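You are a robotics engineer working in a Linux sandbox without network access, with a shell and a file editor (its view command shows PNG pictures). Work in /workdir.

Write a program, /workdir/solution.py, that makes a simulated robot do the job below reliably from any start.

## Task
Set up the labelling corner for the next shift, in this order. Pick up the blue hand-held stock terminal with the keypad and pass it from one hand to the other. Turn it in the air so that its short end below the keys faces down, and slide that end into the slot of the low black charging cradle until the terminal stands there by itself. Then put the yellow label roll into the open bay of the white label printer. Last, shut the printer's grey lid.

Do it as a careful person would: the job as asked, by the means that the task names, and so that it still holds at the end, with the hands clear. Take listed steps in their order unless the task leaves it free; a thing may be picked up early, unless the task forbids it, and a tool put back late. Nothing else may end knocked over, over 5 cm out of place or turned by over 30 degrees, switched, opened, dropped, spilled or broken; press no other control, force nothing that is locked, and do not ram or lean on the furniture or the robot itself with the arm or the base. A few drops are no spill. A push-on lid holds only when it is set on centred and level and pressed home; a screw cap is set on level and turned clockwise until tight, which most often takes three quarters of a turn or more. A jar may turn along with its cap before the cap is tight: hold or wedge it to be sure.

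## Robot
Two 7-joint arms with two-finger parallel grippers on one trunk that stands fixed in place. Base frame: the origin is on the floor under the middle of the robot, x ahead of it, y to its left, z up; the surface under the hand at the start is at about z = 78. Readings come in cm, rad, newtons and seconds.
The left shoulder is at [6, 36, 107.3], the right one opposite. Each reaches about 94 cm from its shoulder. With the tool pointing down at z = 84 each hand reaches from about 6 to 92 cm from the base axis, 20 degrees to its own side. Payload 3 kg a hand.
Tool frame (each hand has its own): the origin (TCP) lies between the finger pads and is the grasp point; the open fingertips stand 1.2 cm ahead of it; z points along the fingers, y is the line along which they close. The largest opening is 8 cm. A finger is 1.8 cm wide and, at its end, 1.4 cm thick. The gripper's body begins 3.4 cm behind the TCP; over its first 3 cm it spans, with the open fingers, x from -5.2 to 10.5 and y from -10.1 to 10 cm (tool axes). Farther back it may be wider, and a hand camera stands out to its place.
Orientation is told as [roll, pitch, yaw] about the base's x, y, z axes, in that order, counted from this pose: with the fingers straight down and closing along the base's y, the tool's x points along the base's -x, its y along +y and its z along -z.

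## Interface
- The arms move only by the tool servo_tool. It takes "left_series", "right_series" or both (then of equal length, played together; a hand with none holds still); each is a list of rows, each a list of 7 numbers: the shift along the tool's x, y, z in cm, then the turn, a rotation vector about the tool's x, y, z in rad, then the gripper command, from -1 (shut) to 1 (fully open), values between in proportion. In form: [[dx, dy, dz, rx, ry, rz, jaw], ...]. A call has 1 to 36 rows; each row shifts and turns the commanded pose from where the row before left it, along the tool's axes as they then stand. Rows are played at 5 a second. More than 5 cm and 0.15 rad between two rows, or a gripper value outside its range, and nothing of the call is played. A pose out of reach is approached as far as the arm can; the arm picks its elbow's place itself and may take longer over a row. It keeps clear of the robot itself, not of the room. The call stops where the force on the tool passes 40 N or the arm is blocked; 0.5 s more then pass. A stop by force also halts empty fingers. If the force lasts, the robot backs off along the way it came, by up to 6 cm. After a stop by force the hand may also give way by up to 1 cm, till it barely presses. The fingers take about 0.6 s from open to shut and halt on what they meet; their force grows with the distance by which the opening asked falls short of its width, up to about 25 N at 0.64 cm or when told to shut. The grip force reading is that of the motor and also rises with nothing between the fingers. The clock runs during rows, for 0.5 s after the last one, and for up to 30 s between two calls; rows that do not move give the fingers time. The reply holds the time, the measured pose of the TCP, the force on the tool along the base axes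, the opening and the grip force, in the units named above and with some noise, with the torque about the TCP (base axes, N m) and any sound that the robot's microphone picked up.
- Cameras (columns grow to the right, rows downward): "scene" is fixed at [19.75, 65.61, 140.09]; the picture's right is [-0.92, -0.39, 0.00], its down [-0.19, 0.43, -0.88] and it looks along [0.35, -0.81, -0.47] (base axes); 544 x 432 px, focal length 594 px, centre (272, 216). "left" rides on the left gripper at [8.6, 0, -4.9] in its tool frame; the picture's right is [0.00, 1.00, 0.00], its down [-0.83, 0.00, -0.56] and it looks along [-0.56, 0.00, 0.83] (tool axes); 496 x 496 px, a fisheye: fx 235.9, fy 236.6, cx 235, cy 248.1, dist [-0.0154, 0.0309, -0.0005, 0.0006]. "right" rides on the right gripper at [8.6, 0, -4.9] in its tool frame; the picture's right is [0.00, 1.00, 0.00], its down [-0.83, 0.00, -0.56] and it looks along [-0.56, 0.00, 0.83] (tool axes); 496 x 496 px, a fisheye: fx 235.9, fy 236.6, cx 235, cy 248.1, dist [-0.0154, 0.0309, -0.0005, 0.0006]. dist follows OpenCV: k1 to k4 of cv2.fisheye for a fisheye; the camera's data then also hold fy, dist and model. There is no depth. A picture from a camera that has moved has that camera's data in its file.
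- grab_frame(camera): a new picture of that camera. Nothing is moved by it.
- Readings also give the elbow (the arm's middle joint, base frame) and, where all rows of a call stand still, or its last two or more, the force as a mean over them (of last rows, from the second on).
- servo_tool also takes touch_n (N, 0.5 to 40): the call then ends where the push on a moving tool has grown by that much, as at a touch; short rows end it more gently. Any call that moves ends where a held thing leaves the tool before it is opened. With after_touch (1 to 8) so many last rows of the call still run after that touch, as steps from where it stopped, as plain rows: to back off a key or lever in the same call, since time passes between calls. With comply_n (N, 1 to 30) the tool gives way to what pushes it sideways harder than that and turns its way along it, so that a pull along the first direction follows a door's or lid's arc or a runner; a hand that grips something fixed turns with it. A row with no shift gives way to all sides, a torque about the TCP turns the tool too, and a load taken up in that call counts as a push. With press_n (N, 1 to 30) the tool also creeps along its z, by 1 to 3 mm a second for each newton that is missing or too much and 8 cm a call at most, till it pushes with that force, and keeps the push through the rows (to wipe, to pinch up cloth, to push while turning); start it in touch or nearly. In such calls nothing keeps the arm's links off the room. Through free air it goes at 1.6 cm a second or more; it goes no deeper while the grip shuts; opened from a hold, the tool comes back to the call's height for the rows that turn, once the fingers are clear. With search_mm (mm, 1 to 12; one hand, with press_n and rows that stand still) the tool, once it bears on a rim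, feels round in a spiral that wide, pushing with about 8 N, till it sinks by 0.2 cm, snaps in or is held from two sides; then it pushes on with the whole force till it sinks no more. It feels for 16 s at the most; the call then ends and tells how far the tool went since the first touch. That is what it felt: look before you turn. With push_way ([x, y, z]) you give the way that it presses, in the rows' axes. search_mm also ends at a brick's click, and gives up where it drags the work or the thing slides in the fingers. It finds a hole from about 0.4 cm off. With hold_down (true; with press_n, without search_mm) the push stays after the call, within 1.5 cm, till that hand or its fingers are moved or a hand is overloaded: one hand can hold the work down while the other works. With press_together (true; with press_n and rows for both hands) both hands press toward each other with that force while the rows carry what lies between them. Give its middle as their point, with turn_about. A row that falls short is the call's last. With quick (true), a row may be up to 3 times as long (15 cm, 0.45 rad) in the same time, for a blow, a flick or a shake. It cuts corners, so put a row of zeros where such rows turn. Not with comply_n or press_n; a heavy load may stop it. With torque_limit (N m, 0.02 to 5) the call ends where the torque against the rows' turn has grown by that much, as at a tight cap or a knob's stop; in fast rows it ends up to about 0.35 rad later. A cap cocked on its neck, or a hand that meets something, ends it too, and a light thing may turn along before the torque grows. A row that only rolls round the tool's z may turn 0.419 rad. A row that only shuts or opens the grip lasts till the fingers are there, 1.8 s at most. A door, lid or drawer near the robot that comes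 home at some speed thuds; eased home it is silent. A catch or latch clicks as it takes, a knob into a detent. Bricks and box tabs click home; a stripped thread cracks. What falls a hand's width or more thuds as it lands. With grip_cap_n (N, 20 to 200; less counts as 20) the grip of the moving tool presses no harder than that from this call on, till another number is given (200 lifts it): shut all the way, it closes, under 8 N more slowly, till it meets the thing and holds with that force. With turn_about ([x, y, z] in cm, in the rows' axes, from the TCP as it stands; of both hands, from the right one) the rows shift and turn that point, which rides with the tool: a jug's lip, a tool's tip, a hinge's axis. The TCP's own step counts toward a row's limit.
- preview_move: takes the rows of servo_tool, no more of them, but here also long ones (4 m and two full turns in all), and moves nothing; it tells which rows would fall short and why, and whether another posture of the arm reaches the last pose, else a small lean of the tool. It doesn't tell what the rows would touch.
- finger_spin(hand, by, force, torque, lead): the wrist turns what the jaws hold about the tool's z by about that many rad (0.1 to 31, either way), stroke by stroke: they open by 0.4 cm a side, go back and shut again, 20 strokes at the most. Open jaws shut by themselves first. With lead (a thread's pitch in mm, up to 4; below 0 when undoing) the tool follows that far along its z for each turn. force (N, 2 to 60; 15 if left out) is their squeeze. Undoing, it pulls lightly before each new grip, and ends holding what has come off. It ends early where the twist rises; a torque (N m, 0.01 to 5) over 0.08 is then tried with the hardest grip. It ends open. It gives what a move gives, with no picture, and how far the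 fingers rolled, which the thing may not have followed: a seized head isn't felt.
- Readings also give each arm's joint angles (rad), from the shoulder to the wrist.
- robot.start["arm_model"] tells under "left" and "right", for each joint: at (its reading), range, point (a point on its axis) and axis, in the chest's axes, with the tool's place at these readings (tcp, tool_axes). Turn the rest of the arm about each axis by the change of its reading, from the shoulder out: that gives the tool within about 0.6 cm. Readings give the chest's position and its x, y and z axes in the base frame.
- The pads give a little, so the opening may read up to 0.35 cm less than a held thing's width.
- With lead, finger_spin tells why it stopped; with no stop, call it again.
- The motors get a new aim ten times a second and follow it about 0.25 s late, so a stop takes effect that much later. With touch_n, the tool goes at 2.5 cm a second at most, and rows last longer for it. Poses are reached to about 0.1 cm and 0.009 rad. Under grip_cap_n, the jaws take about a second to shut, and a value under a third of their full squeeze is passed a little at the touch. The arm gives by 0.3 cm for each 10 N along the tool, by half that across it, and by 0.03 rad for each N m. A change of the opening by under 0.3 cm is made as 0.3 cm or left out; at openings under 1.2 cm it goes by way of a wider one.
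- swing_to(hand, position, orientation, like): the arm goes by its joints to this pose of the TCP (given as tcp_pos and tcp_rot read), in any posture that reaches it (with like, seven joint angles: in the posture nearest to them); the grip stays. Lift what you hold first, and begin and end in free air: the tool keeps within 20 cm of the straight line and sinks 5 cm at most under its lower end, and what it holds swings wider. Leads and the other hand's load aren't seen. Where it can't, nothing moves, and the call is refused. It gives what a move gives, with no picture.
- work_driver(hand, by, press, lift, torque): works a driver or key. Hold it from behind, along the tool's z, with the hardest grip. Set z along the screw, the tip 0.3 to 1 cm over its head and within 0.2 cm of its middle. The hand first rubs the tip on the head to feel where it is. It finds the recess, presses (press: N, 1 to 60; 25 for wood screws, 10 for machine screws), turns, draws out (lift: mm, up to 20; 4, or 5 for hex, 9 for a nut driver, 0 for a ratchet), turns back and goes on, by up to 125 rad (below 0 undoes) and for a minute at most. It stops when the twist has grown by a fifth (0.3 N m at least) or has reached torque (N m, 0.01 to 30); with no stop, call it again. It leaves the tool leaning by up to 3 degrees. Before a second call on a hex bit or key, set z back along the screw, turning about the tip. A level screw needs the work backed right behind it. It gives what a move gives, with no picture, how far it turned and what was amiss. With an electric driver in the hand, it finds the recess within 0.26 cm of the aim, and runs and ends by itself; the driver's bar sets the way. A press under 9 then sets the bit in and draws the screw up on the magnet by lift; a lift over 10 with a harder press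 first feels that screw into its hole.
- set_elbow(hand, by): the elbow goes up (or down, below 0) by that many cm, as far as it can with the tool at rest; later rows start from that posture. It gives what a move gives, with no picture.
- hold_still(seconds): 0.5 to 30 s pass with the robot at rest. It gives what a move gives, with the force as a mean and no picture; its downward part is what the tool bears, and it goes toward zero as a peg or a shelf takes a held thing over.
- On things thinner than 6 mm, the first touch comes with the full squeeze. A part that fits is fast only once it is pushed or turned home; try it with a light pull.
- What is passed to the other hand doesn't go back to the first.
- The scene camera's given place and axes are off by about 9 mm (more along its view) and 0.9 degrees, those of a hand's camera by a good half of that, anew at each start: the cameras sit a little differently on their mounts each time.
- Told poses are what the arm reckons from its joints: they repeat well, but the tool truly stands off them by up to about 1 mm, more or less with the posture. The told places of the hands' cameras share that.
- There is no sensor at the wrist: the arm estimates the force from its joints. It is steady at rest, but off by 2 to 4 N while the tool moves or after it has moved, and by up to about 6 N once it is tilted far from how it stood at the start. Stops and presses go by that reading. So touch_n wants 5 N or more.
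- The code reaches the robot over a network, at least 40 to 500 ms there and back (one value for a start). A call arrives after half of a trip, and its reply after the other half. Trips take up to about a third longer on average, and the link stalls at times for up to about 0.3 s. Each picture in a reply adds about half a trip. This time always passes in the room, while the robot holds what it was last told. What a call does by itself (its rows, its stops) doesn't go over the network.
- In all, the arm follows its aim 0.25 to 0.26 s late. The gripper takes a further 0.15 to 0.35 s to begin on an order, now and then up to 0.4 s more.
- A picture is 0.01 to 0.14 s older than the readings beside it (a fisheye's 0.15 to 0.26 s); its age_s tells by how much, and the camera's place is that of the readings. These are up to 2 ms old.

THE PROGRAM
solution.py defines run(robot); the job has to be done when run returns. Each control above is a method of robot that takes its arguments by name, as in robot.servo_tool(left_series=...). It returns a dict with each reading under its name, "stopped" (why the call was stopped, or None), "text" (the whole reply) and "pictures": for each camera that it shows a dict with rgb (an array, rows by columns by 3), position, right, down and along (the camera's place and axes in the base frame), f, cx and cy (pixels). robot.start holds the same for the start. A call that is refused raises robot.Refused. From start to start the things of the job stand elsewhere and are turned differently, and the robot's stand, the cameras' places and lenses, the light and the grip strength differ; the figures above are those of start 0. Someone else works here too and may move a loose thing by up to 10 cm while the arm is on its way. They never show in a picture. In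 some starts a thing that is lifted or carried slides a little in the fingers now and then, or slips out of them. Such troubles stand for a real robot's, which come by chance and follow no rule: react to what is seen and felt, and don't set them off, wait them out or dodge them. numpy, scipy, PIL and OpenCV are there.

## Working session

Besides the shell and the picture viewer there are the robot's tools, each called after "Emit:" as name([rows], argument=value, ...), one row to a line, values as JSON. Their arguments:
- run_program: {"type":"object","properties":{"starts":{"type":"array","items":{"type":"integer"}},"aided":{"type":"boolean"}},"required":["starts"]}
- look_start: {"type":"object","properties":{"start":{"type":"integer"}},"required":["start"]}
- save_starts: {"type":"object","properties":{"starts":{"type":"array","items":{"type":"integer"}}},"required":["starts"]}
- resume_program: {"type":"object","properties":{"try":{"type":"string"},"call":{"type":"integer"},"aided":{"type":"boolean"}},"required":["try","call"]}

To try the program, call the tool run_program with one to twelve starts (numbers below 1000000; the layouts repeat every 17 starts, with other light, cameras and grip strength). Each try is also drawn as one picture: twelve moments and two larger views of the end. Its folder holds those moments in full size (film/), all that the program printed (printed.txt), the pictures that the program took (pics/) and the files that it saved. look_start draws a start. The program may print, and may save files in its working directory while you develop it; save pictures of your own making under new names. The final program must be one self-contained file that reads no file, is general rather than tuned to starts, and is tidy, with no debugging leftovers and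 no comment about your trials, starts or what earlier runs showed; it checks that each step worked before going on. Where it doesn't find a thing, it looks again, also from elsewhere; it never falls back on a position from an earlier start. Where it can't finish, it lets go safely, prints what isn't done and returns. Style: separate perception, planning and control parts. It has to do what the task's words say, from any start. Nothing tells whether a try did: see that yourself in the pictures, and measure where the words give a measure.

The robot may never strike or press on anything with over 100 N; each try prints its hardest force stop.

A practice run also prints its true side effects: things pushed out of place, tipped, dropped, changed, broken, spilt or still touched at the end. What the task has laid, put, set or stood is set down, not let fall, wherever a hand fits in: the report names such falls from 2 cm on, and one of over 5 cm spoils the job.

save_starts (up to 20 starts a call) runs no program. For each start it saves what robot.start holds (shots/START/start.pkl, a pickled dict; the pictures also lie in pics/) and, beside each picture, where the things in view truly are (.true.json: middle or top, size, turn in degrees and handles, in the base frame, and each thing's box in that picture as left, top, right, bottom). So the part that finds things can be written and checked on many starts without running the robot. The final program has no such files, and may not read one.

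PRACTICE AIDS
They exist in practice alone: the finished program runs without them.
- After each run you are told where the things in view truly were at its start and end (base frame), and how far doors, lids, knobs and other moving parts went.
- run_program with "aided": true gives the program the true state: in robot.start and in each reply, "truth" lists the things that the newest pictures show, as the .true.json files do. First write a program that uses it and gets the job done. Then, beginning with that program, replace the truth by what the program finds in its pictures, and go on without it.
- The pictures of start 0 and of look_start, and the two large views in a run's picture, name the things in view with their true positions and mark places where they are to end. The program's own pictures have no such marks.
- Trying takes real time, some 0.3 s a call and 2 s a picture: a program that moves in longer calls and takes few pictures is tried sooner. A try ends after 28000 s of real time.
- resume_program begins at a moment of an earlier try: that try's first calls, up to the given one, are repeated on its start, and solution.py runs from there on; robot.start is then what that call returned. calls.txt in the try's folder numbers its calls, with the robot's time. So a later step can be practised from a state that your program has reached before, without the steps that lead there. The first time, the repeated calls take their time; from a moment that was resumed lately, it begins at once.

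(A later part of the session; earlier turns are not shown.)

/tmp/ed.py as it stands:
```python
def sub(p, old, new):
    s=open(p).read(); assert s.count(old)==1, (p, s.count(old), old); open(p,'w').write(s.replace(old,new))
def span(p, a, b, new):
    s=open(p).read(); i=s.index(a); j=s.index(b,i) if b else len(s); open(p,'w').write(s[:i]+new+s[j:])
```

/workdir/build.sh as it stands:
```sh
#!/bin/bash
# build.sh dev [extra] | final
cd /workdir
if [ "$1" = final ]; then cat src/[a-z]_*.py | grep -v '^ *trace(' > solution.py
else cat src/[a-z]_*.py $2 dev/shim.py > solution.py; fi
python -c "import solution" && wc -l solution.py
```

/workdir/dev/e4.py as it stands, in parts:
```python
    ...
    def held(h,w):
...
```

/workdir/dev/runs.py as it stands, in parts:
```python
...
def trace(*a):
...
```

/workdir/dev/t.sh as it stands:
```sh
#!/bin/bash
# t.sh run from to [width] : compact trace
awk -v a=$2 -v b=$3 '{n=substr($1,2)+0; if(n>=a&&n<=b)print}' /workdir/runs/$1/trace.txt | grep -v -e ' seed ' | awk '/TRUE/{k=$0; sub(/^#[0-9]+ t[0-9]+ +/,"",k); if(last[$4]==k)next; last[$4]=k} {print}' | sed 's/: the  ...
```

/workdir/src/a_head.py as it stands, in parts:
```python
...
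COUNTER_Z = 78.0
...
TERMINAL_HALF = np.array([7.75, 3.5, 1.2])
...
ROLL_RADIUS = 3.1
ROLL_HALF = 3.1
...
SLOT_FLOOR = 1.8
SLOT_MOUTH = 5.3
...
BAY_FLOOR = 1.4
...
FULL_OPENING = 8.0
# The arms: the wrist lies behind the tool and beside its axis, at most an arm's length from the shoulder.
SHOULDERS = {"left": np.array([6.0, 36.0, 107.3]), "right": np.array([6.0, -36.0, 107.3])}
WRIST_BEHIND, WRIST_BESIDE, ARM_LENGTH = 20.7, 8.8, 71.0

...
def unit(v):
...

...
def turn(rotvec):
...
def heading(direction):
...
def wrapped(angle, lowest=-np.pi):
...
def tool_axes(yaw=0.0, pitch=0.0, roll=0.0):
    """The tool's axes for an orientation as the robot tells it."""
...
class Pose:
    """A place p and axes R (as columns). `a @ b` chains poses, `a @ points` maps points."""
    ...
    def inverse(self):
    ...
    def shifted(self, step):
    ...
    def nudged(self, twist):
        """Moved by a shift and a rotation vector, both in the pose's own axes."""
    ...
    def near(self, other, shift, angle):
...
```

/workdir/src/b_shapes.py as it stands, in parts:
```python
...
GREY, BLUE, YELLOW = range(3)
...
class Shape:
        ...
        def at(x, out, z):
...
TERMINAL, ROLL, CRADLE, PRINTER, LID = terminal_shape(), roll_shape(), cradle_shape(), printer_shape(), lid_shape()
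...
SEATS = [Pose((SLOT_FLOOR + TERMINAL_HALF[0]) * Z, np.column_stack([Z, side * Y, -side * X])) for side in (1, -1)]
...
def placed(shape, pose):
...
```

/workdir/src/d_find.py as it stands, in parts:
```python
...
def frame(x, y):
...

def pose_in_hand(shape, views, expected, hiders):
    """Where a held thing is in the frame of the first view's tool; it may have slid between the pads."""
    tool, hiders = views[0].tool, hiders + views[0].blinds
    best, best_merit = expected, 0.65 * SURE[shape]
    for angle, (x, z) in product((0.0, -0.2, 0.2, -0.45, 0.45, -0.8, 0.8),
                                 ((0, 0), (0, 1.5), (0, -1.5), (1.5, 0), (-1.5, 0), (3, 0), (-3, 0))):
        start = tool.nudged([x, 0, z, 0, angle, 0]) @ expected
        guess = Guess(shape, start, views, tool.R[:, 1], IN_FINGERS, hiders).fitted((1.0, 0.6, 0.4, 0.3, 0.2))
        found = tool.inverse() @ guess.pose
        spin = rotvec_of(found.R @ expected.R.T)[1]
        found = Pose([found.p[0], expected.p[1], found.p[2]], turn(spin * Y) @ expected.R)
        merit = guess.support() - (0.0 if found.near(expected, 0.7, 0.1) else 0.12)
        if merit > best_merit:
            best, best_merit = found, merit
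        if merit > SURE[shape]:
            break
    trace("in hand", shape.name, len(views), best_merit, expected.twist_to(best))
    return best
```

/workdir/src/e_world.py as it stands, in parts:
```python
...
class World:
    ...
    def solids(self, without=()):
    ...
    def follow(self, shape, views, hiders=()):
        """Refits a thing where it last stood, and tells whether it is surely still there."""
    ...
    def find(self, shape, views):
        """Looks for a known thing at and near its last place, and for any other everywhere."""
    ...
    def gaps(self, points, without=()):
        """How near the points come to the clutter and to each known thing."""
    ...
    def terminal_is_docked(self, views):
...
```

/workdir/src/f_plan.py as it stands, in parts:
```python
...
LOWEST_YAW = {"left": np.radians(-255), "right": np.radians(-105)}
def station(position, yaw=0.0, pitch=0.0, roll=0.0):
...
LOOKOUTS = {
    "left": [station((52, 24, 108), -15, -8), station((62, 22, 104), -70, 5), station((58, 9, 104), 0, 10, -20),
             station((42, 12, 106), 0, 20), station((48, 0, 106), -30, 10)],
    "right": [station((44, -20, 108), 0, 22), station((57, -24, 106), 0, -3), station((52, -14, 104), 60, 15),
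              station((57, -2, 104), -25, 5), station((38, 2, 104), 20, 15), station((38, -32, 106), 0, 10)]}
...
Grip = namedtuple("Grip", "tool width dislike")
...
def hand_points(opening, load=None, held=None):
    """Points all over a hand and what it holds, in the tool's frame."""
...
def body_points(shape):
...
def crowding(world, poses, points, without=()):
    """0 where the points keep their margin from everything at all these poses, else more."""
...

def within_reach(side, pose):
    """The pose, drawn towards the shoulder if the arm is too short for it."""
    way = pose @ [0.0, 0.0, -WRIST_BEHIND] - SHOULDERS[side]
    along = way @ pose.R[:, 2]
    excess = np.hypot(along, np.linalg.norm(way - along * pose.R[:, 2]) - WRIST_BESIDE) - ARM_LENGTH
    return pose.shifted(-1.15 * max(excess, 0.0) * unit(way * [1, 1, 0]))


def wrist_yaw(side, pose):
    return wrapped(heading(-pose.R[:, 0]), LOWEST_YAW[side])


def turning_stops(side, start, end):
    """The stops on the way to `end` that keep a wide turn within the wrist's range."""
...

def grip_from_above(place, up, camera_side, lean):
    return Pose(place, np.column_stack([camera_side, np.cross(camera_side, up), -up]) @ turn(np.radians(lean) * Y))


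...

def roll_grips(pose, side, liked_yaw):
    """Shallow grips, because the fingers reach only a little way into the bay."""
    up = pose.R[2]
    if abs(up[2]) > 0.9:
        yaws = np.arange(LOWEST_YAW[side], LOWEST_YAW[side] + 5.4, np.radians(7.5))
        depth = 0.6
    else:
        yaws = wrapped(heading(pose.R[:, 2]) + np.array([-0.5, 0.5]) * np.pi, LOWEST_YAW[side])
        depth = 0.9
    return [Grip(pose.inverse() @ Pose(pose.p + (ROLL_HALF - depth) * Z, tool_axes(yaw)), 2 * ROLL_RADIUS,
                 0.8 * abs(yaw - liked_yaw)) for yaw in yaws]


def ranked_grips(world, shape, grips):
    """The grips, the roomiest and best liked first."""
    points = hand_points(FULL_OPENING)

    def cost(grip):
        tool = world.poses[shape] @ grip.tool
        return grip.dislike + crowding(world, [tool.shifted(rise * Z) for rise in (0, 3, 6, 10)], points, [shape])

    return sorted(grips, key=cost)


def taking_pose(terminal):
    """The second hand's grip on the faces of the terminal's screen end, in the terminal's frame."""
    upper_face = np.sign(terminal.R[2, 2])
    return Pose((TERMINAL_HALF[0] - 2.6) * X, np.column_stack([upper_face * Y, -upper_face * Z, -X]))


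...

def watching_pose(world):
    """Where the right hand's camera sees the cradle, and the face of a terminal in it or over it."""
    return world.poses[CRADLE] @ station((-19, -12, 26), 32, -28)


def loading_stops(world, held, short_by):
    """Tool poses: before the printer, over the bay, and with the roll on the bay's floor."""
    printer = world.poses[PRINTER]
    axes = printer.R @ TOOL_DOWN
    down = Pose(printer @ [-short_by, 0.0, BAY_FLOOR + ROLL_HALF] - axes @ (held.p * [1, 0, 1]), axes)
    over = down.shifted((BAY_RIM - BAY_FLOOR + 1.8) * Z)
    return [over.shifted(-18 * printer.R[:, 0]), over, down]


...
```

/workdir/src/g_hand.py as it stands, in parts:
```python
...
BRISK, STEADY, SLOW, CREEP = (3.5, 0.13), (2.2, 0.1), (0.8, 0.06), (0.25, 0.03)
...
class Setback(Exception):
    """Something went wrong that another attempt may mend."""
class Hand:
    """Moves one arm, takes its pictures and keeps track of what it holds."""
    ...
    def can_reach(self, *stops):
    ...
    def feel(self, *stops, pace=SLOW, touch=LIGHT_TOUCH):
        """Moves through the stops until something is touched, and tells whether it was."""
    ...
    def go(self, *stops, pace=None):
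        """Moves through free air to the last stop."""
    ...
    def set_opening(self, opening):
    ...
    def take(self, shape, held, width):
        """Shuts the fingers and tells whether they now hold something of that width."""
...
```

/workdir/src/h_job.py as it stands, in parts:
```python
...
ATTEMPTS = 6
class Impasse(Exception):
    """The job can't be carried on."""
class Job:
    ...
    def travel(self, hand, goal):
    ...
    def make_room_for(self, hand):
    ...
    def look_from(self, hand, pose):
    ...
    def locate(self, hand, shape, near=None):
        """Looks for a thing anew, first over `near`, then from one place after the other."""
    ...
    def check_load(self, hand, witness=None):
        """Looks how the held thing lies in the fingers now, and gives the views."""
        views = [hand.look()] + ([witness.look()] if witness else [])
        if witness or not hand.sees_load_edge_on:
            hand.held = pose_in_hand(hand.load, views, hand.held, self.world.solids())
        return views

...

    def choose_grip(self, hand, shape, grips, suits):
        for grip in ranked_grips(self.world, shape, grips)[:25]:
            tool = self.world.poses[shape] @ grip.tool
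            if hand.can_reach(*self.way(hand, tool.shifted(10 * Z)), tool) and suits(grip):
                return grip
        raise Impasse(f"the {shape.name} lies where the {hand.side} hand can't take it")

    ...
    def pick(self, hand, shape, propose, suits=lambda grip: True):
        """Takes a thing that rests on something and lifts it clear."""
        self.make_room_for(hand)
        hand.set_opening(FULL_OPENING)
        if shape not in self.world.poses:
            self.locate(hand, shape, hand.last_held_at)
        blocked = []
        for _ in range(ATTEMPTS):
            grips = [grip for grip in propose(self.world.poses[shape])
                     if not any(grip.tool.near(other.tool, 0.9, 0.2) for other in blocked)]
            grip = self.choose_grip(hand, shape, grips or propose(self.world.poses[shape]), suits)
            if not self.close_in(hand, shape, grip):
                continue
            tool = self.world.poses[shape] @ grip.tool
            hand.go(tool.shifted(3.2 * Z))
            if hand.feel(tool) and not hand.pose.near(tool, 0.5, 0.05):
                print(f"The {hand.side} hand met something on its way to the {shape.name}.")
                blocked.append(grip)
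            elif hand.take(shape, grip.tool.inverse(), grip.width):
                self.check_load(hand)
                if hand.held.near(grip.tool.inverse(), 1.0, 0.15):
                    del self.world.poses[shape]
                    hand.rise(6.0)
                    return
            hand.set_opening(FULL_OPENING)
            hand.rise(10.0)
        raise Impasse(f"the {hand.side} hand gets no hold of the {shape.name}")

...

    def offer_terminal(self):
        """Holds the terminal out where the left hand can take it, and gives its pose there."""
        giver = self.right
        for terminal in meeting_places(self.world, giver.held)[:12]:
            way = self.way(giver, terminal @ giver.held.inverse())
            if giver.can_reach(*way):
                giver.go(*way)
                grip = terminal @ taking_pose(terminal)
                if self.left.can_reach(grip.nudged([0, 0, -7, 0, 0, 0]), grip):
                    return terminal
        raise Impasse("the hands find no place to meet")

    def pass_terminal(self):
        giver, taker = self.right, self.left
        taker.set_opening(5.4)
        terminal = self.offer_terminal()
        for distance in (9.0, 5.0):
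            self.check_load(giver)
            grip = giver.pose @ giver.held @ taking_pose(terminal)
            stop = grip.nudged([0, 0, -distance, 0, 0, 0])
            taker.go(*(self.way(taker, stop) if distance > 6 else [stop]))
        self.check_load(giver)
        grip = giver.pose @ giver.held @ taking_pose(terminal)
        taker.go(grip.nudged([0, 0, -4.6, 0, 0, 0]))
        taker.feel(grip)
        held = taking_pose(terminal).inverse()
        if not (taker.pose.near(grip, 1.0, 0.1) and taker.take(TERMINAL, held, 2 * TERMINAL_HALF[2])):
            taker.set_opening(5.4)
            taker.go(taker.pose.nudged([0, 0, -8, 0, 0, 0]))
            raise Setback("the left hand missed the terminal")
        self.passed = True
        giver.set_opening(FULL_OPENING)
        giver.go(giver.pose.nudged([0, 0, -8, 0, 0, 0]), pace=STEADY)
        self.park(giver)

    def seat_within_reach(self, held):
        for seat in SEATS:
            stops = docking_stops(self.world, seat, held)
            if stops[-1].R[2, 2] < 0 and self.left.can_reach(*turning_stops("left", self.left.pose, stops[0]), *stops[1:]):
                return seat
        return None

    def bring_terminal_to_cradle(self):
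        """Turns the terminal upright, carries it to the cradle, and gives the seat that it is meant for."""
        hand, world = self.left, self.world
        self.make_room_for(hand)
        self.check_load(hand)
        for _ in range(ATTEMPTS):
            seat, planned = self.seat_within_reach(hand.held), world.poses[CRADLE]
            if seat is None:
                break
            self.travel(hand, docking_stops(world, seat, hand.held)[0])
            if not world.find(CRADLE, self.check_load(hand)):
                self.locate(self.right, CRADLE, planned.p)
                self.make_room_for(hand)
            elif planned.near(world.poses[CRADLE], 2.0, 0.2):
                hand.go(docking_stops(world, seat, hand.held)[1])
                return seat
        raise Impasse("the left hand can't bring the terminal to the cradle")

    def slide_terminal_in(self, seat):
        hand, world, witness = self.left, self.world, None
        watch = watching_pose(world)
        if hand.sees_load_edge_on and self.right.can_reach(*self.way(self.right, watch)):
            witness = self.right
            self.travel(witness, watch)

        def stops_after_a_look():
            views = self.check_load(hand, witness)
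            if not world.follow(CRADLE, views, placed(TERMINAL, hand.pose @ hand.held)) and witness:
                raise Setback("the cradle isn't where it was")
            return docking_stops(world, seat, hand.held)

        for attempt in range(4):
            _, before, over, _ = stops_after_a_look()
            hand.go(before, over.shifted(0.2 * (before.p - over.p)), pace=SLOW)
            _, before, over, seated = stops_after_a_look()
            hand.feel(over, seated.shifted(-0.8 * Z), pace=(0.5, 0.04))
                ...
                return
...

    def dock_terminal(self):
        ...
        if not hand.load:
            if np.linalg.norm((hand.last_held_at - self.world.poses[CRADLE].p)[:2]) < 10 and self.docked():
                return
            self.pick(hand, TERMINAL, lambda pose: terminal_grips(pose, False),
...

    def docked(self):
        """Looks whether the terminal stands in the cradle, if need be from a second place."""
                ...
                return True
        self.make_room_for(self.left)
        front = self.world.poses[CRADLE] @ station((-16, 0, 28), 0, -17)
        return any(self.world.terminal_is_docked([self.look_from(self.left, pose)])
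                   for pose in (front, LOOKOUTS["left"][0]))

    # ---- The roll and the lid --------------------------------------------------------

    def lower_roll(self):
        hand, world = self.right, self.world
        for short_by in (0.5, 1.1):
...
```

View /tmp/o.png

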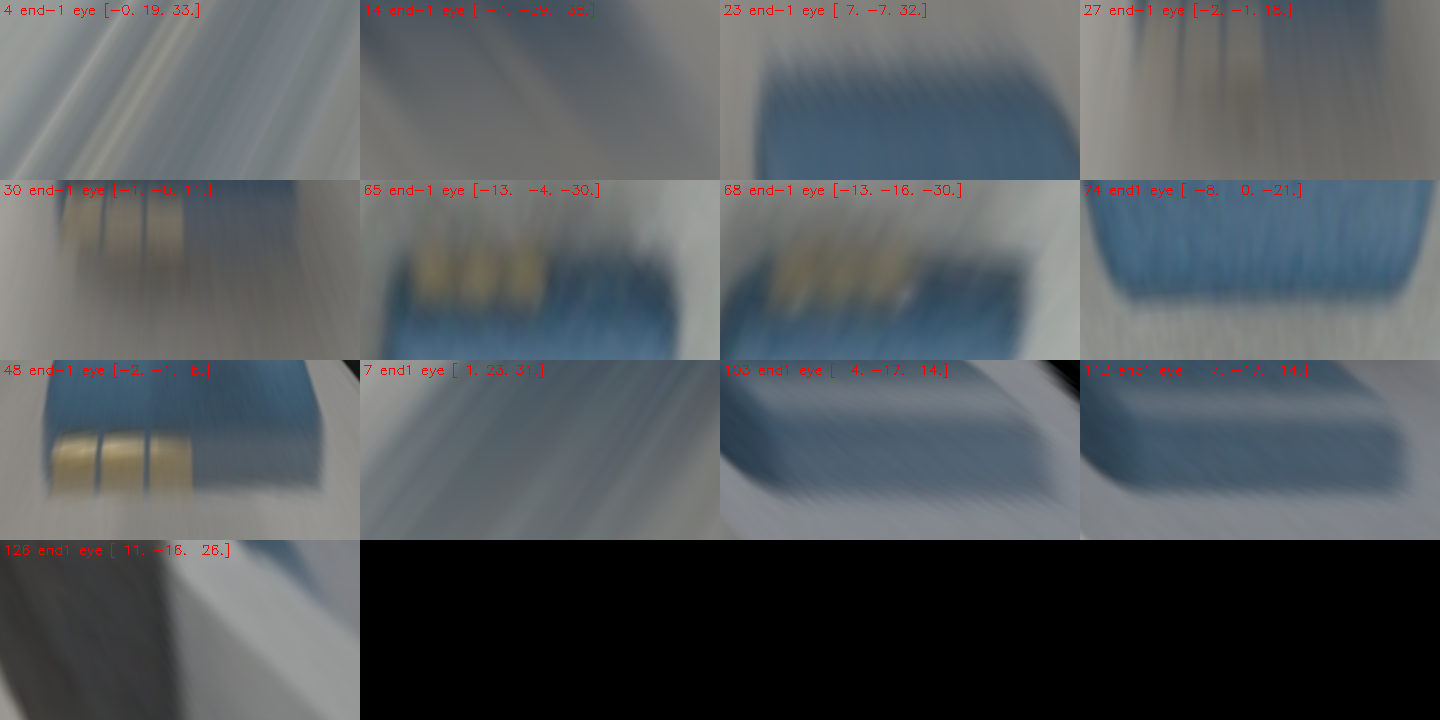

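```bash
cd /workdir && cat > dev/x1.py <<'EOF'
def run(robot):
    L, R = Hand.__new__(Hand), Hand.__new__(Hand)
    for h, s in ((L, 'left'), (R, 'right')):
        h.robot, h.side, h.reply = robot, s, robot.hold_still(seconds=0.5)
        h.asked_opening = 8.0; h.load = h.held = None; h.heard_click = False
    def info(h): trace('   joints', np.array(h.reply[h.side + '_joint angles']), 'elbow', np.array(h.reply[h.side + '_elbow']))
    info(R)
    goal = station((24.45, -24.12, 83.6), 15)
    R.go(station((31, -22, 100), 15)); info(R)
    R.can_reach(goal.shifted(10 * Z), goal)
    for by in (-8, -8, -8):
        R.reply = robot.set_elbow(hand='right', by=by); info(R)
        ok = R.can_reach(goal.shifted(10 * Z), goal)
        if ok: break
    if ok:
        R.go(goal.shifted(10 * Z)); info(R)
        R.go(goal.shifted(4 * Z)); info(R)
        robot.grab_frame(camera='scene')
        R.go(goal.shifted(10 * Z)); info(R)
        R.go(station((51, -6, 94.3), 0)); info(R)
        R.go(station((69, -6, 94.3), 0)); info(R)
    R.go(station((60, -15, 108), 0), station((46, -40, 118), 10)); info(R)
    L.reply = R.reply
    L.can_reach(station((36, -5, 100), -30), goal.shifted(10 * Z), goal)
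    L.can_reach(station((36, -5, 100), -30), station((24.45, -24.12, 93.6), -45), station((24.45, -24.12, 83.6), -45))
EOF
./build.sh dev dev/x1.py
```

```text
1602 solution.py
```

Emit:
resume_program(try="008_start8", call=85, aided=true)

```text
start 8: the program ran to its end; ended at 120 s after 13 calls; force stops 0; side effects: none; picture: runs/009_start8/film.png
truly, at the start (base frame, cm): stock terminal middle [44.7, -2.0, 79.2], turned -90.0 degrees; charging cradle well top [75.0, 10.0, 79.8], turned -90.0 degrees; label roll middle [24.5, -24.2, 81.1], turned 129.0 degrees; printer roll bay top [69.7, -6.0, 79.4], turned -90.0 degrees; printer lid middle [76.3, -6.0, 92.9], turned to 100.0 degrees (shut 0.0, open 100.0); print key middle [60.2, -10.0, 87.0], slid to -0.0 (shut 0.0, open 0.2); printer power key middle [60.2, -2.0, 87.0], slid to -0.0 (shut 0.0, open 0.2); price checker middle [71.0, -30.0, 88.0], turned -90.0 degrees; rubber stamp middle [45.0, -35.0, 81.9], turned -90.0 degrees; terminal three key middle [45.6, -3.8, 80.4], slid to -0.0 (shut 0.0, open 0.2); terminal six key middle [44.1, -3.8, 80.4], slid to -0.0 (shut 0.0, open 0.2); price checker power key middle [67.2, -27.2, 81.2], slid to -0.0 (shut 0.0, open 0.2); terminal nine key middle [42.6, -3.8, 80.4], slid to -0.0 (shut 0.0, open 0.2); terminal enter key middle [41.1, -3.8, 80.4], slid to -0.0 (shut 0.0, open 0.2)
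truly, at the end (base frame, cm): stock terminal middle [75.0, 9.8, 87.6], turned -90.0 degrees; charging cradle well top [75.0, 10.0, 79.8], turned -90.0 degrees; label roll middle [24.5, -24.2, 81.1], turned 129.0 degrees; printer lid middle [76.3, -6.0, 92.9], turned to 100.0 degrees (shut 0.0, open 100.0); kids wash bottle middle [60.2, -58.9, 90.8], turned -87.0 degrees; dome cap middle [57.0, -54.3, 86.1], turned 88.0 degrees; rubber stamp middle [45.0, -35.0, 81.9], turned -90.0 degrees; dome cap middle [67.7, -58.5, 91.1], turned -87.0 degrees; kids wash bottle middle [64.5, -54.5, 86.1], turned 88.0 degrees; kids wash bottle middle [59.9, -69.7, 91.4], turned -100.0 degrees; kids wash bottle middle [62.6, -63.5, 86.3], turned -84.0 degrees; price checker middle [71.0, -30.0, 88.0], turned -90.0 degrees; kids wash bottle middle [61.7, -56.1, 81.2], turned -100.0 degrees; price checker clear key middle [67.2, -32.8, 81.2], slid to -0.0 (shut 0.0, open 0.2); price checker power key middle [67.2, -27.2, 81.2], slid to -0.0 (shut 0.0, open 0.2)
truly, parts that move: printer lid turns from 0 (shut) to 100 (open) degrees: 100 at the start, 100 to 100 on the way, 100 at the end; print key slides from 0 (shut) to 2 (open) mm: -0 at the start, -0 to -0 on the way, -0 at the end; printer power key slides from 0 (shut) to 2 (open) mm: -0 at the start, -0 to -0 on the way, -0 at the end; terminal three key slides from 0 (shut) to 2 (open) mm: -0 at the start, -0 to -0 on the way, -0 at the end; terminal six key slides from 0 (shut) to 2 (open) mm: -0 at the start, -0 to -0 on the way, -0 at the end; price checker power key slides from 0 (shut) to 2 (open) mm: -0 at the start, -0 to -0 on the way, -0 at the end; terminal nine key slides from 0 (shut) to 2 (open) mm: -0 at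 the start, -0 to -0 on the way, -0 at the end; terminal enter key slides from 0 (shut) to 2 (open) mm: -0 at the start, -0 to -0 on the way, -0 at the end
```

```bash
cd /workdir && dev/t.sh 009_start8 0 30 280 | grep -v TRUE; dev/t.sh 008_start8 90 111 250 | grep preview | awk '{print $5,$6,$7,$8,$9, $14,$15,$16,$17,$18,$19,$20,$21,$22,$23,$24,$25,$26,$27,$28,$29,$30,$31,$32,$33,$34,$35}' | awk 'NR%4==0'
```

```text
#2 t109 joints [-0.21 0.05 0.8 2.29 -0.15 0.32 0.14] elbow [ 14.52 -31.8 138.5 ]
#3 t112 play right 10 <31.00 -22.00 100.00|0 0.0 15.0> err [-0.04 -0.03 0.01] w 7.99 F [1.2 0.3 1.2] 
#3 t112 joints [ 0.05 -0.87 0.5 2.94 0.44 1.05 -0.1 ] elbow [-13.71 -33.11 133.21]
#4 t112 preview right <24.45 -24.12 83.60|0.0 0.0 15.0> right hand would fall short: row 1, 2 (row 1: joint 2, 4 at its end (1 is at the shoulder); short by 2.5 cm and 0.0 rad; another posture of the arm reaches the last pose)
#5 t113 joints [-0.35 -1.13 0.88 2.89 0.81 1.3 -0.41] elbow [-16.71 -21.09 125.51]
#6 t113 preview right <24.45 -24.12 83.60|0.0 0.0 15.0> right hand would fall short: row 1, 2 (row 1: joint 2, 4 at its end (1 is at the shoulder); short by 2.6 cm and 0.0 rad; another posture of the arm reaches the last pose)
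#7 t114 joints [-0.53 -1.35 1. 2.86 0.97 1.51 -0.56] elbow [-16.4 -14.9 118.4]
#8 t114 preview right <24.45 -24.12 83.60|0.0 0.0 15.0> right hand would fall short: row 1, 2 (row 1: joint 2, 4 at its end (1 is at the shoulder); short by 2.6 cm and 0.0 rad; another posture of the arm reaches the last pose)
#9 t116 joints [-0.67 -1.57 1.06 2.84 1.08 1.72 -0.66] elbow [-14.4 -10.81 111.31]
#10 t116 preview right <24.45 -24.12 83.60|0.0 0.0 15.0> right hand would fall short: row 1, 2 (row 1: joint 2, 4 at its end (1 is at the shoulder); short by 2.5 cm and 0.0 rad; another posture of the arm reaches the last pose)
#11 t120 play right 18 <46.00 -40.00 118.00|0.0 0.0 10.0> err [-0.1 -0.03 0. ] w 7.99 F [0.8 0.6 1.7] 
#11 t120 joints [-1.46 -1.03 0.88 2.23 0.73 1.69 -0.96] elbow [ 9.5 -11.01 128.01]
#12 t120 preview left <24.45 -24.12 83.60|0.0 0.0 15.0> left hand would fall short: row 3, 4 (row 3: joint 1 at its end (1 is at the shoulder); short by 14.7 cm and 0.489 rad; no clear posture reaches the last pose from here; it does with the tool turned by [-0.244, -0.07, 0.0] r
#13 t120 preview left <24.45 -24.12 83.60|0.0 0.0 -45.0> left hand would fall short: row 3, 4 (row 3: joint 1 at its end (1 is at the shoulder); short by 14.7 cm and 0.175 rad; no clear posture reaches the last pose from here; it does with the tool turned by [-0.192, 0.192, 0.0] 
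<24.45 -24.12 83.58|0.0 0.0 7.5> short: row 3, 4, 5 (row 3: joint 2, 4 at its end (1 is at the shoulder); short by 2.2 cm
<24.45 -24.12 83.58|0.0 0.0 -97.5> short: row 4, 5, 6 (row 4: joint 2, 4 at its end (1 is at the shoulder); short by 2.9 cm
<24.45 -24.12 83.58|0.0 0.0 112.5> short: row 3, 4, 5 (row 3: joint 2, 4 at its end (1 is at the shoulder); short by 3.1 cm
<24.45 -24.12 83.58|0.0 0.0 37.5> short: row 3, 4, 5 (row 3: joint 2, 4 at its end (1 is at the shoulder); short by 3.2 cm
<24.45 -24.12 83.58|0.0 0.0 -15.0> short: row 3, 4, 5 (row 3: joint 2, 4 at its end (1 is at the shoulder); short by 2.1 cm
```

```bash
cd /workdir && python - <<'EOF'
exec(open('/tmp/ed.py').read())
sub('src/a_head.py','''# The arms: the wrist lies behind the tool and beside its axis, at most an arm's length from the shoulder.
''','''# The arms: the wrist lies behind the tool and beside its axis, within a span from the shoulder.
''')
sub('src/a_head.py','WRIST_BEHIND, WRIST_BESIDE, ARM_LENGTH = 20.7, 8.8, 71.0','WRIST_BEHIND, WRIST_BESIDE = 20.7, 8.8\nARM_FOLDED, ARM_STRETCHED = 18.3, 71.9')

p='src/d_find.py'
sub(p,'def pose_in_hand(','''def brass_at_foot(terminal, view):
    """How plainly the view shows the contacts, which cover one half of the end below the keys."""
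    across, heights = np.array([-2.4, -1.9, -1.3, -0.8, 0.9, 1.4, 1.9, 2.4]), np.linspace(-1.2, 1.2, 13)
    spots = np.stack(np.broadcast_arrays(-TERMINAL_HALF[0], across[None, :], heights[:, None]), -1)
    values, shown = view.at(terminal @ spots)
    blueness = values[..., BLUE] / (values[..., GREY] + 0.1)
    contrast = (blueness[:, 4:].min(1) - blueness[:, :4].mean(1)) * shown.all(1)
    trace("brass", contrast.max())
    return contrast.max()


def pose_in_hand(''')

p='src/f_plan.py'
span(p,'def within_reach','def wrist_yaw','''def arm_span(side, pose):
    """How far the wrist is from the shoulder with the tool at this pose."""
    way = pose @ [0.0, 0.0, -WRIST_BEHIND] - SHOULDERS[side]
    along = way @ pose.R[:, 2]
    return np.hypot(along, np.linalg.norm(way - along * pose.R[:, 2]) - WRIST_BESIDE)


def within_reach(side, pose):
    """The pose, shifted level if it would leave the arm all but stretched or folded."""
    span = arm_span(side, pose)
    lack = np.clip(span, ARM_FOLDED + 3.0, ARM_STRETCHED - 1.0) - span
    return pose.shifted(1.15 * lack * unit((pose.p - SHOULDERS[side]) * [1, 1, 0]))


''')
sub(p,'def grip_from_above','''def lookout_at_foot(terminal):
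    """Puts a hand's camera high over the counter, a little way out from the terminal's foot."""
    x, y, _ = terminal @ [-TERMINAL_HALF[0] - 12.0, 0.0, 0.0]
    return station((max(x + 7.5, 28.0), y, COUNTER_Z + 22), 0, 10)


def grip_from_above''')
span(p,'def roll_grips','def taking_pose','''def roll_grips(pose, side, liked_yaw):
    """Shallow grips, because the fingers reach only a little way into the bay.

    Close to the shoulder the hand has to lean outwards.
    """
    if abs(pose.R[2, 2]) > 0.7:
        yaws = np.arange(LOWEST_YAW[side], LOWEST_YAW[side] + 5.4, np.radians(7.5))
        depth = 0.6
    else:
        yaws = wrapped(heading(pose.R[:, 2]) + np.array([0.0, np.pi]), LOWEST_YAW[side])
        depth = 1.9
    return [Grip(pose.inverse() @ Pose(pose.p + (ROLL_HALF - depth) * Z, tool_axes(yaw, lean)), 2 * ROLL_RADIUS,
                 0.8 * abs(yaw - liked_yaw) + 10 * lean) for yaw in yaws for lean in (0.0, 0.17, 0.26, 0.35)]


def ranked_grips(world, side, shape, grips):
    """The grips within the arm's span, the roomiest and best liked first."""
    points = hand_points(FULL_OPENING)
    costs = {}
    for index, grip in enumerate(grips):
        descent = [(world.poses[shape] @ grip.tool).shifted(rise * Z) for rise in (0, 3, 6, 10)]
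        if all(ARM_FOLDED < arm_span(side, pose) < ARM_STRETCHED for pose in descent):
            costs[index] = grip.dislike + crowding(world, descent, points, [shape])
    return [grips[index] for index in sorted(costs, key=costs.get)]


''')
span(p,'def taking_pose','def watching_pose','''def taking_grips():
    """The second hand's grips on the faces of the terminal's screen end, in the terminal's frame."""
    return [Pose((TERMINAL_HALF[0] - 2.6) * X, np.column_stack([side * Y, -side * Z, -X])) for side in (1, -1)]


def meeting_places(world, held):
    """Poses of the terminal for the pass: low, over bare counter, screen end to the left hand."""
    places = []
    for x, y, height, flip in product((42, 38, 46, 34), (0, 4, -4, 8, -8), (11, 16), (0.0, np.pi)):
        axes = turn(np.radians(25) * X) @ turn(np.pi / 2 * Z) @ turn(flip * X)
        terminal = Pose((x, y, COUNTER_Z + height), axes)
        giver, taker = terminal @ held.inverse(), terminal @ taking_grips()[0]
        if giver.R[2, 2] > 0.3 or giver.R[0, 2] < -0.7:
            continue
        cost = (crowding(world, [giver], hand_points(FULL_OPENING, TERMINAL, held))
                + crowding(world, [taker, taker.nudged([0, 0, -7, 0, 0, 0])], hand_points(FULL_OPENING))
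                + 0.3 * crowding(world, [Pose((x, y, COUNTER_Z + 2), turn(np.pi / 2 * Z))], body_points(TERMINAL)))
        places.append((cost + 0.04 * np.hypot(x - 42, y) + 0.2 * height, terminal))
    return [terminal for _, terminal in sorted(places, key=lambda place: place[0])]


def docking_stops(world, seat, held):
    """Tool poses: upright well before the cradle, just before it, over the slot, and seated."""
    cradle = world.poses[CRADLE]
    seated = cradle @ seat @ held.inverse()
    over = seated.shifted((SLOT_MOUTH - SLOT_FLOOR + 1.0) * Z)
    ahead = cradle.R[:, 0]
    return [over.shifted(-22 * ahead - 2 * Z), over.shifted(-4 * ahead + 2 * Z), over, seated]


def room_to_dock(world, seat, held):
    """Whether the hand stays above the terminal, and off everything else, as it lets go."""
    seated = docking_stops(world, seat, held)[-1]
    return seated.R[2, 2] < 0 and world.gaps(seated @ hand_points(FULL_OPENING), [TERMINAL])[1:].min() > 0.2


''')
sub(p,'''    down = Pose(printer @ [-short_by, 0.0, BAY_FLOOR + ROLL_HALF] - axes @ (held.p * [1, 0, 1]), axes)
''','''    middle = np.clip(-held.p[0] - short_by, -short_by, 0.3)
    down = Pose(printer @ [middle, 0.0, BAY_FLOOR + ROLL_HALF] - axes @ held.p, axes)
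''')

p='src/h_job.py'
sub(p,'hand.held = pose_in_hand(hand.load, views, hand.held, self.world.solids())','hand.held = pose_in_hand(hand.load, views, hand.held, self.world.solids([hand.load]))')
sub(p,'ranked_grips(self.world, shape, grips)[:25]','ranked_grips(self.world, hand.side, shape, grips)[:25]')
sub(p,'    def choose_grip(','''    def tell_ends_apart(self, hand):
        """The terminal's back is plain, so its contacts have to show which end is which."""
        pose = self.world.poses[TERMINAL]
        self.world.poses[TERMINAL] = max(
            (pose, pose.nudged([0, 0, 0, 0, 0, np.pi])),
            key=lambda guess: brass_at_foot(guess, self.look_from(hand, lookout_at_foot(guess))))

    def choose_grip(''')
sub(p,'''        for _ in range(ATTEMPTS):
            grips = [''','''        for _ in range(ATTEMPTS):
            if shape is TERMINAL and self.world.poses[shape].R[2, 2] < 0.7:
                self.tell_ends_apart(hand)
            grips = [''')
span(p,'    def offer_terminal','    def bring_terminal_to_cradle','''    def offer_terminal(self):
        """Holds the terminal out where the left hand can take it, and gives that hand's grip."""
        giver = self.right
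        for terminal in meeting_places(self.world, giver.held)[:12]:
            way = self.way(giver, terminal @ giver.held.inverse())
            if giver.can_reach(*way):
                giver.go(*way)
                for grip in taking_grips():
                    tool = terminal @ grip
                    if self.left.can_reach(*self.way(self.left, tool.nudged([0, 0, -9, 0, 0, 0])), tool):
                        return grip
        raise Impasse("the hands find no place to meet")

    def pass_terminal(self):
        giver, taker = self.right, self.left
        self.make_room_for(giver)
        taker.set_opening(5.4)
        grip = self.offer_terminal()

        def short_of_grip(distance):
            return (giver.pose @ giver.held @ grip).nudged([0, 0, -distance, 0, 0, 0])

        self.check_load(giver)
        self.travel(taker, short_of_grip(9.0))
        self.check_load(giver)
        taker.go(short_of_grip(4.6))
        self.check_load(giver)
        taker.feel(short_of_grip(4.4), short_of_grip(0.0))
        if not (taker.pose.near(short_of_grip(0.0), 1.0, 0.1)
                and taker.take(TERMINAL, grip.inverse(), 2 * TERMINAL_HALF[2])):
            taker.set_opening(5.4)
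            taker.go(taker.pose.nudged([0, 0, -8, 0, 0, 0]))
            raise Setback("the left hand missed the terminal")
        self.passed = True
        giver.set_opening(FULL_OPENING)
        giver.go(giver.pose.nudged([0, 0, -8, 0, 0, 0]), pace=STEADY)

    def seat_within_reach(self, held):
        for seat in SEATS:
            stops = docking_stops(self.world, seat, held)
            if room_to_dock(self.world, seat, held) and self.left.can_reach(
                    *turning_stops("left", self.left.pose, stops[0]), *stops[1:]):
                return seat
        return None

''')
span(p,'    def bring_terminal_to_cradle','    def slide_terminal_in','''    def bring_terminal_to_cradle(self):
        """Turns the terminal upright, carries it to the cradle, and gives the seat that it is meant for."""
        hand, world = self.left, self.world
        self.make_room_for(hand)
        for _ in range(ATTEMPTS):
            seat, planned = self.seat_within_reach(hand.held), world.poses[CRADLE]
            if seat is None:
                break
            self.travel(hand, docking_stops(world, seat, hand.held)[0])
            views = self.check_load(hand)
            if hand.sees_load_edge_on and not world.find(CRADLE, views):
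                self.locate(self.right, CRADLE, planned.p)
                self.make_room_for(hand)
            elif planned.near(world.poses[CRADLE], 2.0, 0.2):
                before = docking_stops(world, seat, hand.held)[1]
                hand.go(before.shifted(-8 * planned.R[:, 0]), before)
                return seat
        raise Impasse("the left hand can't bring the terminal to the cradle")

''')
sub(p,'''            if not world.follow(CRADLE, views, placed(TERMINAL, hand.pose @ hand.held)) and witness:
''','''            if witness and not world.follow(CRADLE, views, placed(TERMINAL, hand.pose @ hand.held)):
''')
sub(p,'''            if np.linalg.norm((hand.last_held_at - self.world.poses[CRADLE].p)[:2]) < 10 and self.docked():
''','''            if self.docked():
''')
span(p,'        self.make_room_for(self.left)\n        front =','    # ---- The roll and the lid','''        self.make_room_for(self.left)
        for pose in (self.world.poses[CRADLE] @ station((-16, 0, 28), 0, -17), LOOKOUTS["left"][0]):
            view = self.look_from(self.left, pose)
            if self.world.terminal_is_docked([view]):
                return True
            self.world.find(CRADLE, [view])
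        return False

''')
EOF
cat > dev/fault.py <<'EOF'
# ---- dev-only fault injection: drops the held thing at a random row of a phase ----
import os as _os
class _Faulty:
    def __init__(s, robot):
        s._r = robot; s.start = robot.start; s.Refused = robot.Refused; s.last = robot.start
        rng = np.random.default_rng(int.from_bytes(_os.urandom(4), 'little'))
        s.side, s.width, most = FAULTS[rng.integers(len(FAULTS))]
        s.left = int(rng.integers(most[0], most[1])); s.done = False
        trace('FAULT planned', s.side, s.width, s.left)
    def __getattr__(s, name):
        def call(**kw):
            rows = kw.get(s.side + '_series')
            if name == 'servo_tool' and rows and not s.done and rows[0][6] < -0.9 and abs(s.last[s.side + '_grip_width'] - s.width) < 0.35 and np.abs(np.array(rows)[:, :6]).max() > 0.01:
                if s.left < len(rows):
                    s.done = True; jaw = min(1.0, (s.width + 1.0) / 4 - 1)
                    tail = [r[:6] + [jaw] for r in rows[s.left:s.left + 3]]
                    s._r.servo_tool(**{s.side + '_series': (rows[:s.left] + tail)[:34] + [[0] * 6 + [jaw]] * 2})
                    r = s._r.servo_tool(**{s.side + '_series': [[0] * 6 + [-1]] * 4}); r['stopped'] = 'INJECTED DROP'
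                    s.last = r; return r
                s.left -= len(rows)
            r = getattr(s._r, name)(**kw)
            if 'left_grip_width' in r: s.last = r
            return r
        return call
_plain = run
def run(robot): _plain(_Faulty(robot))
EOF
(echo "FAULTS = [('left', 2.4, (1, 30))]"; cat dev/fault.py) > /tmp/f.py; ./build.sh dev
```

```text
1626 solution.py
```

Emit:
run_program(starts=[8,4,11], aided=true)

```text
start 8: the program ran to its end; ended at 170 s after 125 calls; force stops 0; side effects: none; picture: runs/010_start8/film.png
truly, at the start (base frame, cm): stock terminal middle [44.7, -2.0, 79.2], turned -90.0 degrees; charging cradle well top [75.0, 10.0, 79.8], turned -90.0 degrees; label roll middle [24.5, -24.2, 81.1], turned 129.0 degrees; printer roll bay top [69.7, -6.0, 79.4], turned -90.0 degrees; printer lid middle [76.3, -6.0, 92.9], turned to 100.0 degrees (shut 0.0, open 100.0); print key middle [60.2, -10.0, 87.0], slid to -0.0 (shut 0.0, open 0.2); printer power key middle [60.2, -2.0, 87.0], slid to -0.0 (shut 0.0, open 0.2); price checker middle [71.0, -30.0, 88.0], turned -90.0 degrees; rubber stamp middle [45.0, -35.0, 81.9], turned -90.0 degrees; terminal three key middle [45.6, -3.8, 80.4], slid to -0.0 (shut 0.0, open 0.2); terminal six key middle [44.1, -3.8, 80.4], slid to -0.0 (shut 0.0, open 0.2); price checker power key middle [67.2, -27.2, 81.2], slid to -0.0 (shut 0.0, open 0.2); terminal nine key middle [42.6, -3.8, 80.4], slid to -0.0 (shut 0.0, open 0.2); terminal enter key middle [41.1, -3.8, 80.4], slid to -0.0 (shut 0.0, open 0.2)
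truly, at the end (base frame, cm): stock terminal middle [75.0, 9.9, 87.5], turned -90.0 degrees; charging cradle well top [75.0, 10.0, 79.8], turned -90.0 degrees; label roll middle [70.8, -6.0, 82.5], turned 124.0 degrees; printer lid middle [69.7, -6.0, 87.4], turned to -0.0 degrees (shut 0.0, open 100.0); rubber stamp middle [45.0, -35.0, 81.9], turned -90.0 degrees; print key middle [60.2, -10.0, 87.0], slid to -0.0 (shut 0.0, open 0.2); price checker middle [71.0, -30.0, 88.0], turned -90.0 degrees; dome cap middle [57.0, -54.3, 86.1], turned 88.0 degrees; price checker power key middle [67.2, -27.2, 81.2], slid to -0.0 (shut 0.0, open 0.2); price checker clear key middle [67.2, -32.8, 81.2], slid to -0.0 (shut 0.0, open 0.2); printer power key middle [60.2, -2.0, 87.0], slid to -0.0 (shut 0.0, open 0.2); kids wash bottle middle [60.2, -58.9, 90.8], turned -87.0 degrees; label printer middle [64.5, -6.0, 82.9], turned -90.0 degrees; kids wash bottle middle [64.5, -54.5, 86.1], turned 88.0 degrees
truly, parts that move: printer lid turns from 0 (shut) to 100 (open) degrees: 100 at the start, -0 to 100 on the way, -0 at the end; print key slides from 0 (shut) to 2 (open) mm: -0 at the start, -0 to -0 on the way, -0 at the end; printer power key slides from 0 (shut) to 2 (open) mm: -0 at the start, -0 to -0 on the way, -0 at the end; terminal three key slides from 0 (shut) to 2 (open) mm: -0 at the start, -0 to -0 on the way, -0 at the end; terminal six key slides from 0 (shut) to 2 (open) mm: -0 at the start, -0 to -0 on the way, -0 at the end; price checker power key slides from 0 (shut) to 2 (open) mm: -0 at the start, -0 to -0 on the way, -0 at the end; terminal nine key slides from 0 (shut) to 2 (open) mm: -0 at the start, -0 to -0 on the way, -0 at the end; terminal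 enter key slides from 0 (shut) to 2 (open) mm: -0 at the start, -0 to -0 on the way, -0 at the end
Done: the terminal stands in its cradle, the roll is in the printer and the lid is shut.

start 4: the program ran to its end; ended at 175 s after 123 calls; force stops 0; side effects: none; picture: runs/010_start4/film.png
truly, at the start (base frame, cm): stock terminal middle [44.7, 3.0, 79.2], turned -90.0 degrees; charging cradle well top [75.0, 15.0, 79.8], turned -90.0 degrees; label roll middle [28.6, -30.9, 81.1], turned 17.0 degrees; printer roll bay top [69.8, -1.0, 79.4], turned -90.0 degrees; printer lid middle [76.3, -1.0, 92.9], turned to 100.0 degrees (shut 0.0, open 100.0); printer power key middle [60.2, 3.0, 87.0], slid to -0.0 (shut 0.0, open 0.2); print key middle [60.2, -5.0, 87.0], slid to -0.0 (shut 0.0, open 0.2); price checker middle [71.0, -25.0, 88.0], turned -90.0 degrees; charging cradle middle [75.0, 15.0, 81.8], turned -90.0 degrees; price checker power key middle [67.2, -22.2, 81.2], slid to -0.0 (shut 0.0, open 0.2); label printer middle [64.5, -1.0, 82.9], turned -90.0 degrees; rubber stamp middle [45.0, -30.0, 81.9], turned -90.0 degrees; price checker clear key middle [67.2, -27.8, 81.2], slid to -0.0 (shut 0.0, open 0.2); terminal one key middle [45.6, 4.8, 80.4], slid to -0.0 (shut 0.0, open 0.2); terminal two key middle [45.6, 3.0, 80.4], slid to -0.0 (shut 0.0, open 0.2); terminal four key middle [44.1, 4.8, 80.4], slid to -0.0 (shut 0.0, open 0.2)
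truly, at the end (base frame, cm): stock terminal middle [75.0, 15.0, 87.6], turned -90.0 degrees; label roll middle [71.4, -1.1, 82.5], turned -39.0 degrees; printer lid middle [69.7, -1.0, 87.4], turned to -0.0 degrees (shut 0.0, open 100.0); rubber stamp middle [45.0, -30.0, 81.9], turned -90.0 degrees; dome cap middle [57.0, -49.3, 86.1], turned 88.0 degrees; kids wash bottle middle [60.2, -53.9, 90.8], turned -87.0 degrees; print key middle [60.2, -5.0, 87.0], slid to -0.0 (shut 0.0, open 0.2); price checker middle [71.0, -25.0, 88.0], turned -90.0 degrees; price checker clear key middle [67.2, -27.8, 81.2], slid to -0.0 (shut 0.0, open 0.2); kids wash bottle middle [64.5, -49.5, 86.1], turned 88.0 degrees; dome cap middle [67.7, -53.5, 91.1], turned -87.0 degrees; kids wash bottle middle [61.7, -51.1, 81.2], turned -100.0 degrees; printer power key middle [60.2, 3.0, 87.0], slid to -0.0 (shut 0.0, open 0.2); kids wash bottle middle [60.0, -64.7, 91.4], turned -100.0 degrees
truly, parts that move: printer lid turns from 0 (shut) to 100 (open) degrees: 100 at the start, -0 to 100 on the way, -0 at the end; printer power key slides from 0 (shut) to 2 (open) mm: -0 at the start, -0 to -0 on the way, -0 at the end; print key slides from 0 (shut) to 2 (open) mm: -0 at the start, -0 to -0 on the way, -0 at the end; price checker power key slides from 0 (shut) to 2 (open) mm: -0 at the start, -0 to -0 on the way, -0 at the end; price checker clear key slides from 0 (shut) to 2 (open) mm: -0 at the start, -0 to -0 on the way, -0 at the end; terminal one key slides from 0 (shut) to 2 (open) mm: -0 at the start, -0 to -0 on the way, -0 at the end; terminal two key slides from 0 (shut) to 2 (open) mm: -0 at the start, -0 to -0 on the way, -0 at the end; terminal four key slides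 from 0 (shut) to 2 (open) mm: -0 at the start, -0 to -0 on the way, -0 at the end
Done: the terminal stands in its cradle, the roll is in the printer and the lid is shut.

start 11: the program ran to its end; ended at 203 s after 122 calls; force stops 0; side effects: none; picture: runs/010_start11/film.png
truly, at the start (base frame, cm): stock terminal middle [44.8, 3.0, 79.2], turned -90.0 degrees; charging cradle well top [75.0, 15.0, 79.8], turned -90.0 degrees; label roll middle [32.1, 5.0, 81.1], turned 91.0 degrees; printer roll bay top [69.7, -1.0, 79.4], turned -90.0 degrees; printer lid middle [76.3, -1.0, 92.9], turned to 100.0 degrees (shut 0.0, open 100.0); printer power key middle [60.2, 3.0, 87.0], slid to -0.0 (shut 0.0, open 0.2); price checker middle [71.0, -25.0, 88.0], turned -90.0 degrees; charging cradle middle [75.0, 15.0, 81.8], turned -90.0 degrees; print key middle [60.2, -5.0, 87.0], slid to -0.0 (shut 0.0, open 0.2); kids wash bottle middle [60.2, -53.9, 90.8], turned -87.0 degrees; dome cap middle [67.7, -53.5, 91.1], turned -87.0 degrees; label printer middle [64.5, -1.0, 82.9], turned -90.0 degrees; price checker clear key middle [67.2, -27.8, 81.2], slid to -0.0 (shut 0.0, open 0.2); dome cap middle [57.0, -49.3, 86.1], turned 88.0 degrees; price checker power key middle [67.2, -22.2, 81.2], slid to -0.0 (shut 0.0, open 0.2); kids wash bottle middle [64.5, -49.5, 86.1], turned 88.0 degrees
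truly, at the end (base frame, cm): stock terminal middle [75.0, 15.0, 87.5], turned -90.0 degrees; label roll middle [69.3, -1.1, 82.5], turned 90.0 degrees; printer lid middle [69.7, -1.0, 87.4], turned to -0.0 degrees (shut 0.0, open 100.0); rubber stamp middle [45.0, -30.0, 81.9], turned -90.0 degrees; dome cap middle [57.0, -49.3, 86.1], turned 88.0 degrees; kids wash bottle middle [60.2, -53.9, 90.8], turned -87.0 degrees; print key middle [60.2, -5.0, 87.0], slid to -0.0 (shut 0.0, open 0.2); price checker middle [71.0, -25.0, 88.0], turned -90.0 degrees; price checker clear key middle [67.2, -27.8, 81.2], slid to -0.0 (shut 0.0, open 0.2); price checker power key middle [67.2, -22.2, 81.2], slid to -0.0 (shut 0.0, open 0.2); kids wash bottle middle [64.5, -49.5, 86.1], turned 88.0 degrees; dome cap middle [67.7, -53.5, 91.1], turned -87.0 degrees; kids wash bottle middle [61.7, -51.1, 81.2], turned -100.0 degrees; printer power key middle [60.2, 3.0, 87.0], slid to -0.0 (shut 0.0, open 0.2); kids wash bottle middle [59.9, -64.7, 91.4], turned -100.0 degrees
truly, parts that move: printer lid turns from 0 (shut) to 100 (open) degrees: 100 at the start, -0 to 100 on the way, -0 at the end; printer power key slides from 0 (shut) to 2 (open) mm: -0 at the start, -0 to -0 on the way, -0 at the end; print key slides from 0 (shut) to 2 (open) mm: -0 at the start, -0 to -0 on the way, -0 at the end; price checker clear key slides from 0 (shut) to 2 (open) mm: -0 at the start, -0 to -0 on the way, -0 at the end; price checker power key slides from 0 (shut) to 2 (open) mm: -0 at the start, -0 to -0 on the way, -0 at the end; terminal one key slides from 0 (shut) to 2 (open) mm: -0 at the start, -0 to -0 on the way, -0 at the end; terminal four key slides from 0 (shut) to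 2 (open) mm: -0 at the start, -0 to -0 on the way, -0 at the end; terminal seven key slides from 0 (shut) to 2 (open) mm: -0 at the start, -0 to -0 on the way, -0 at the end
Done: the terminal stands in its cradle, the roll is in the printer and the lid is shut.
```

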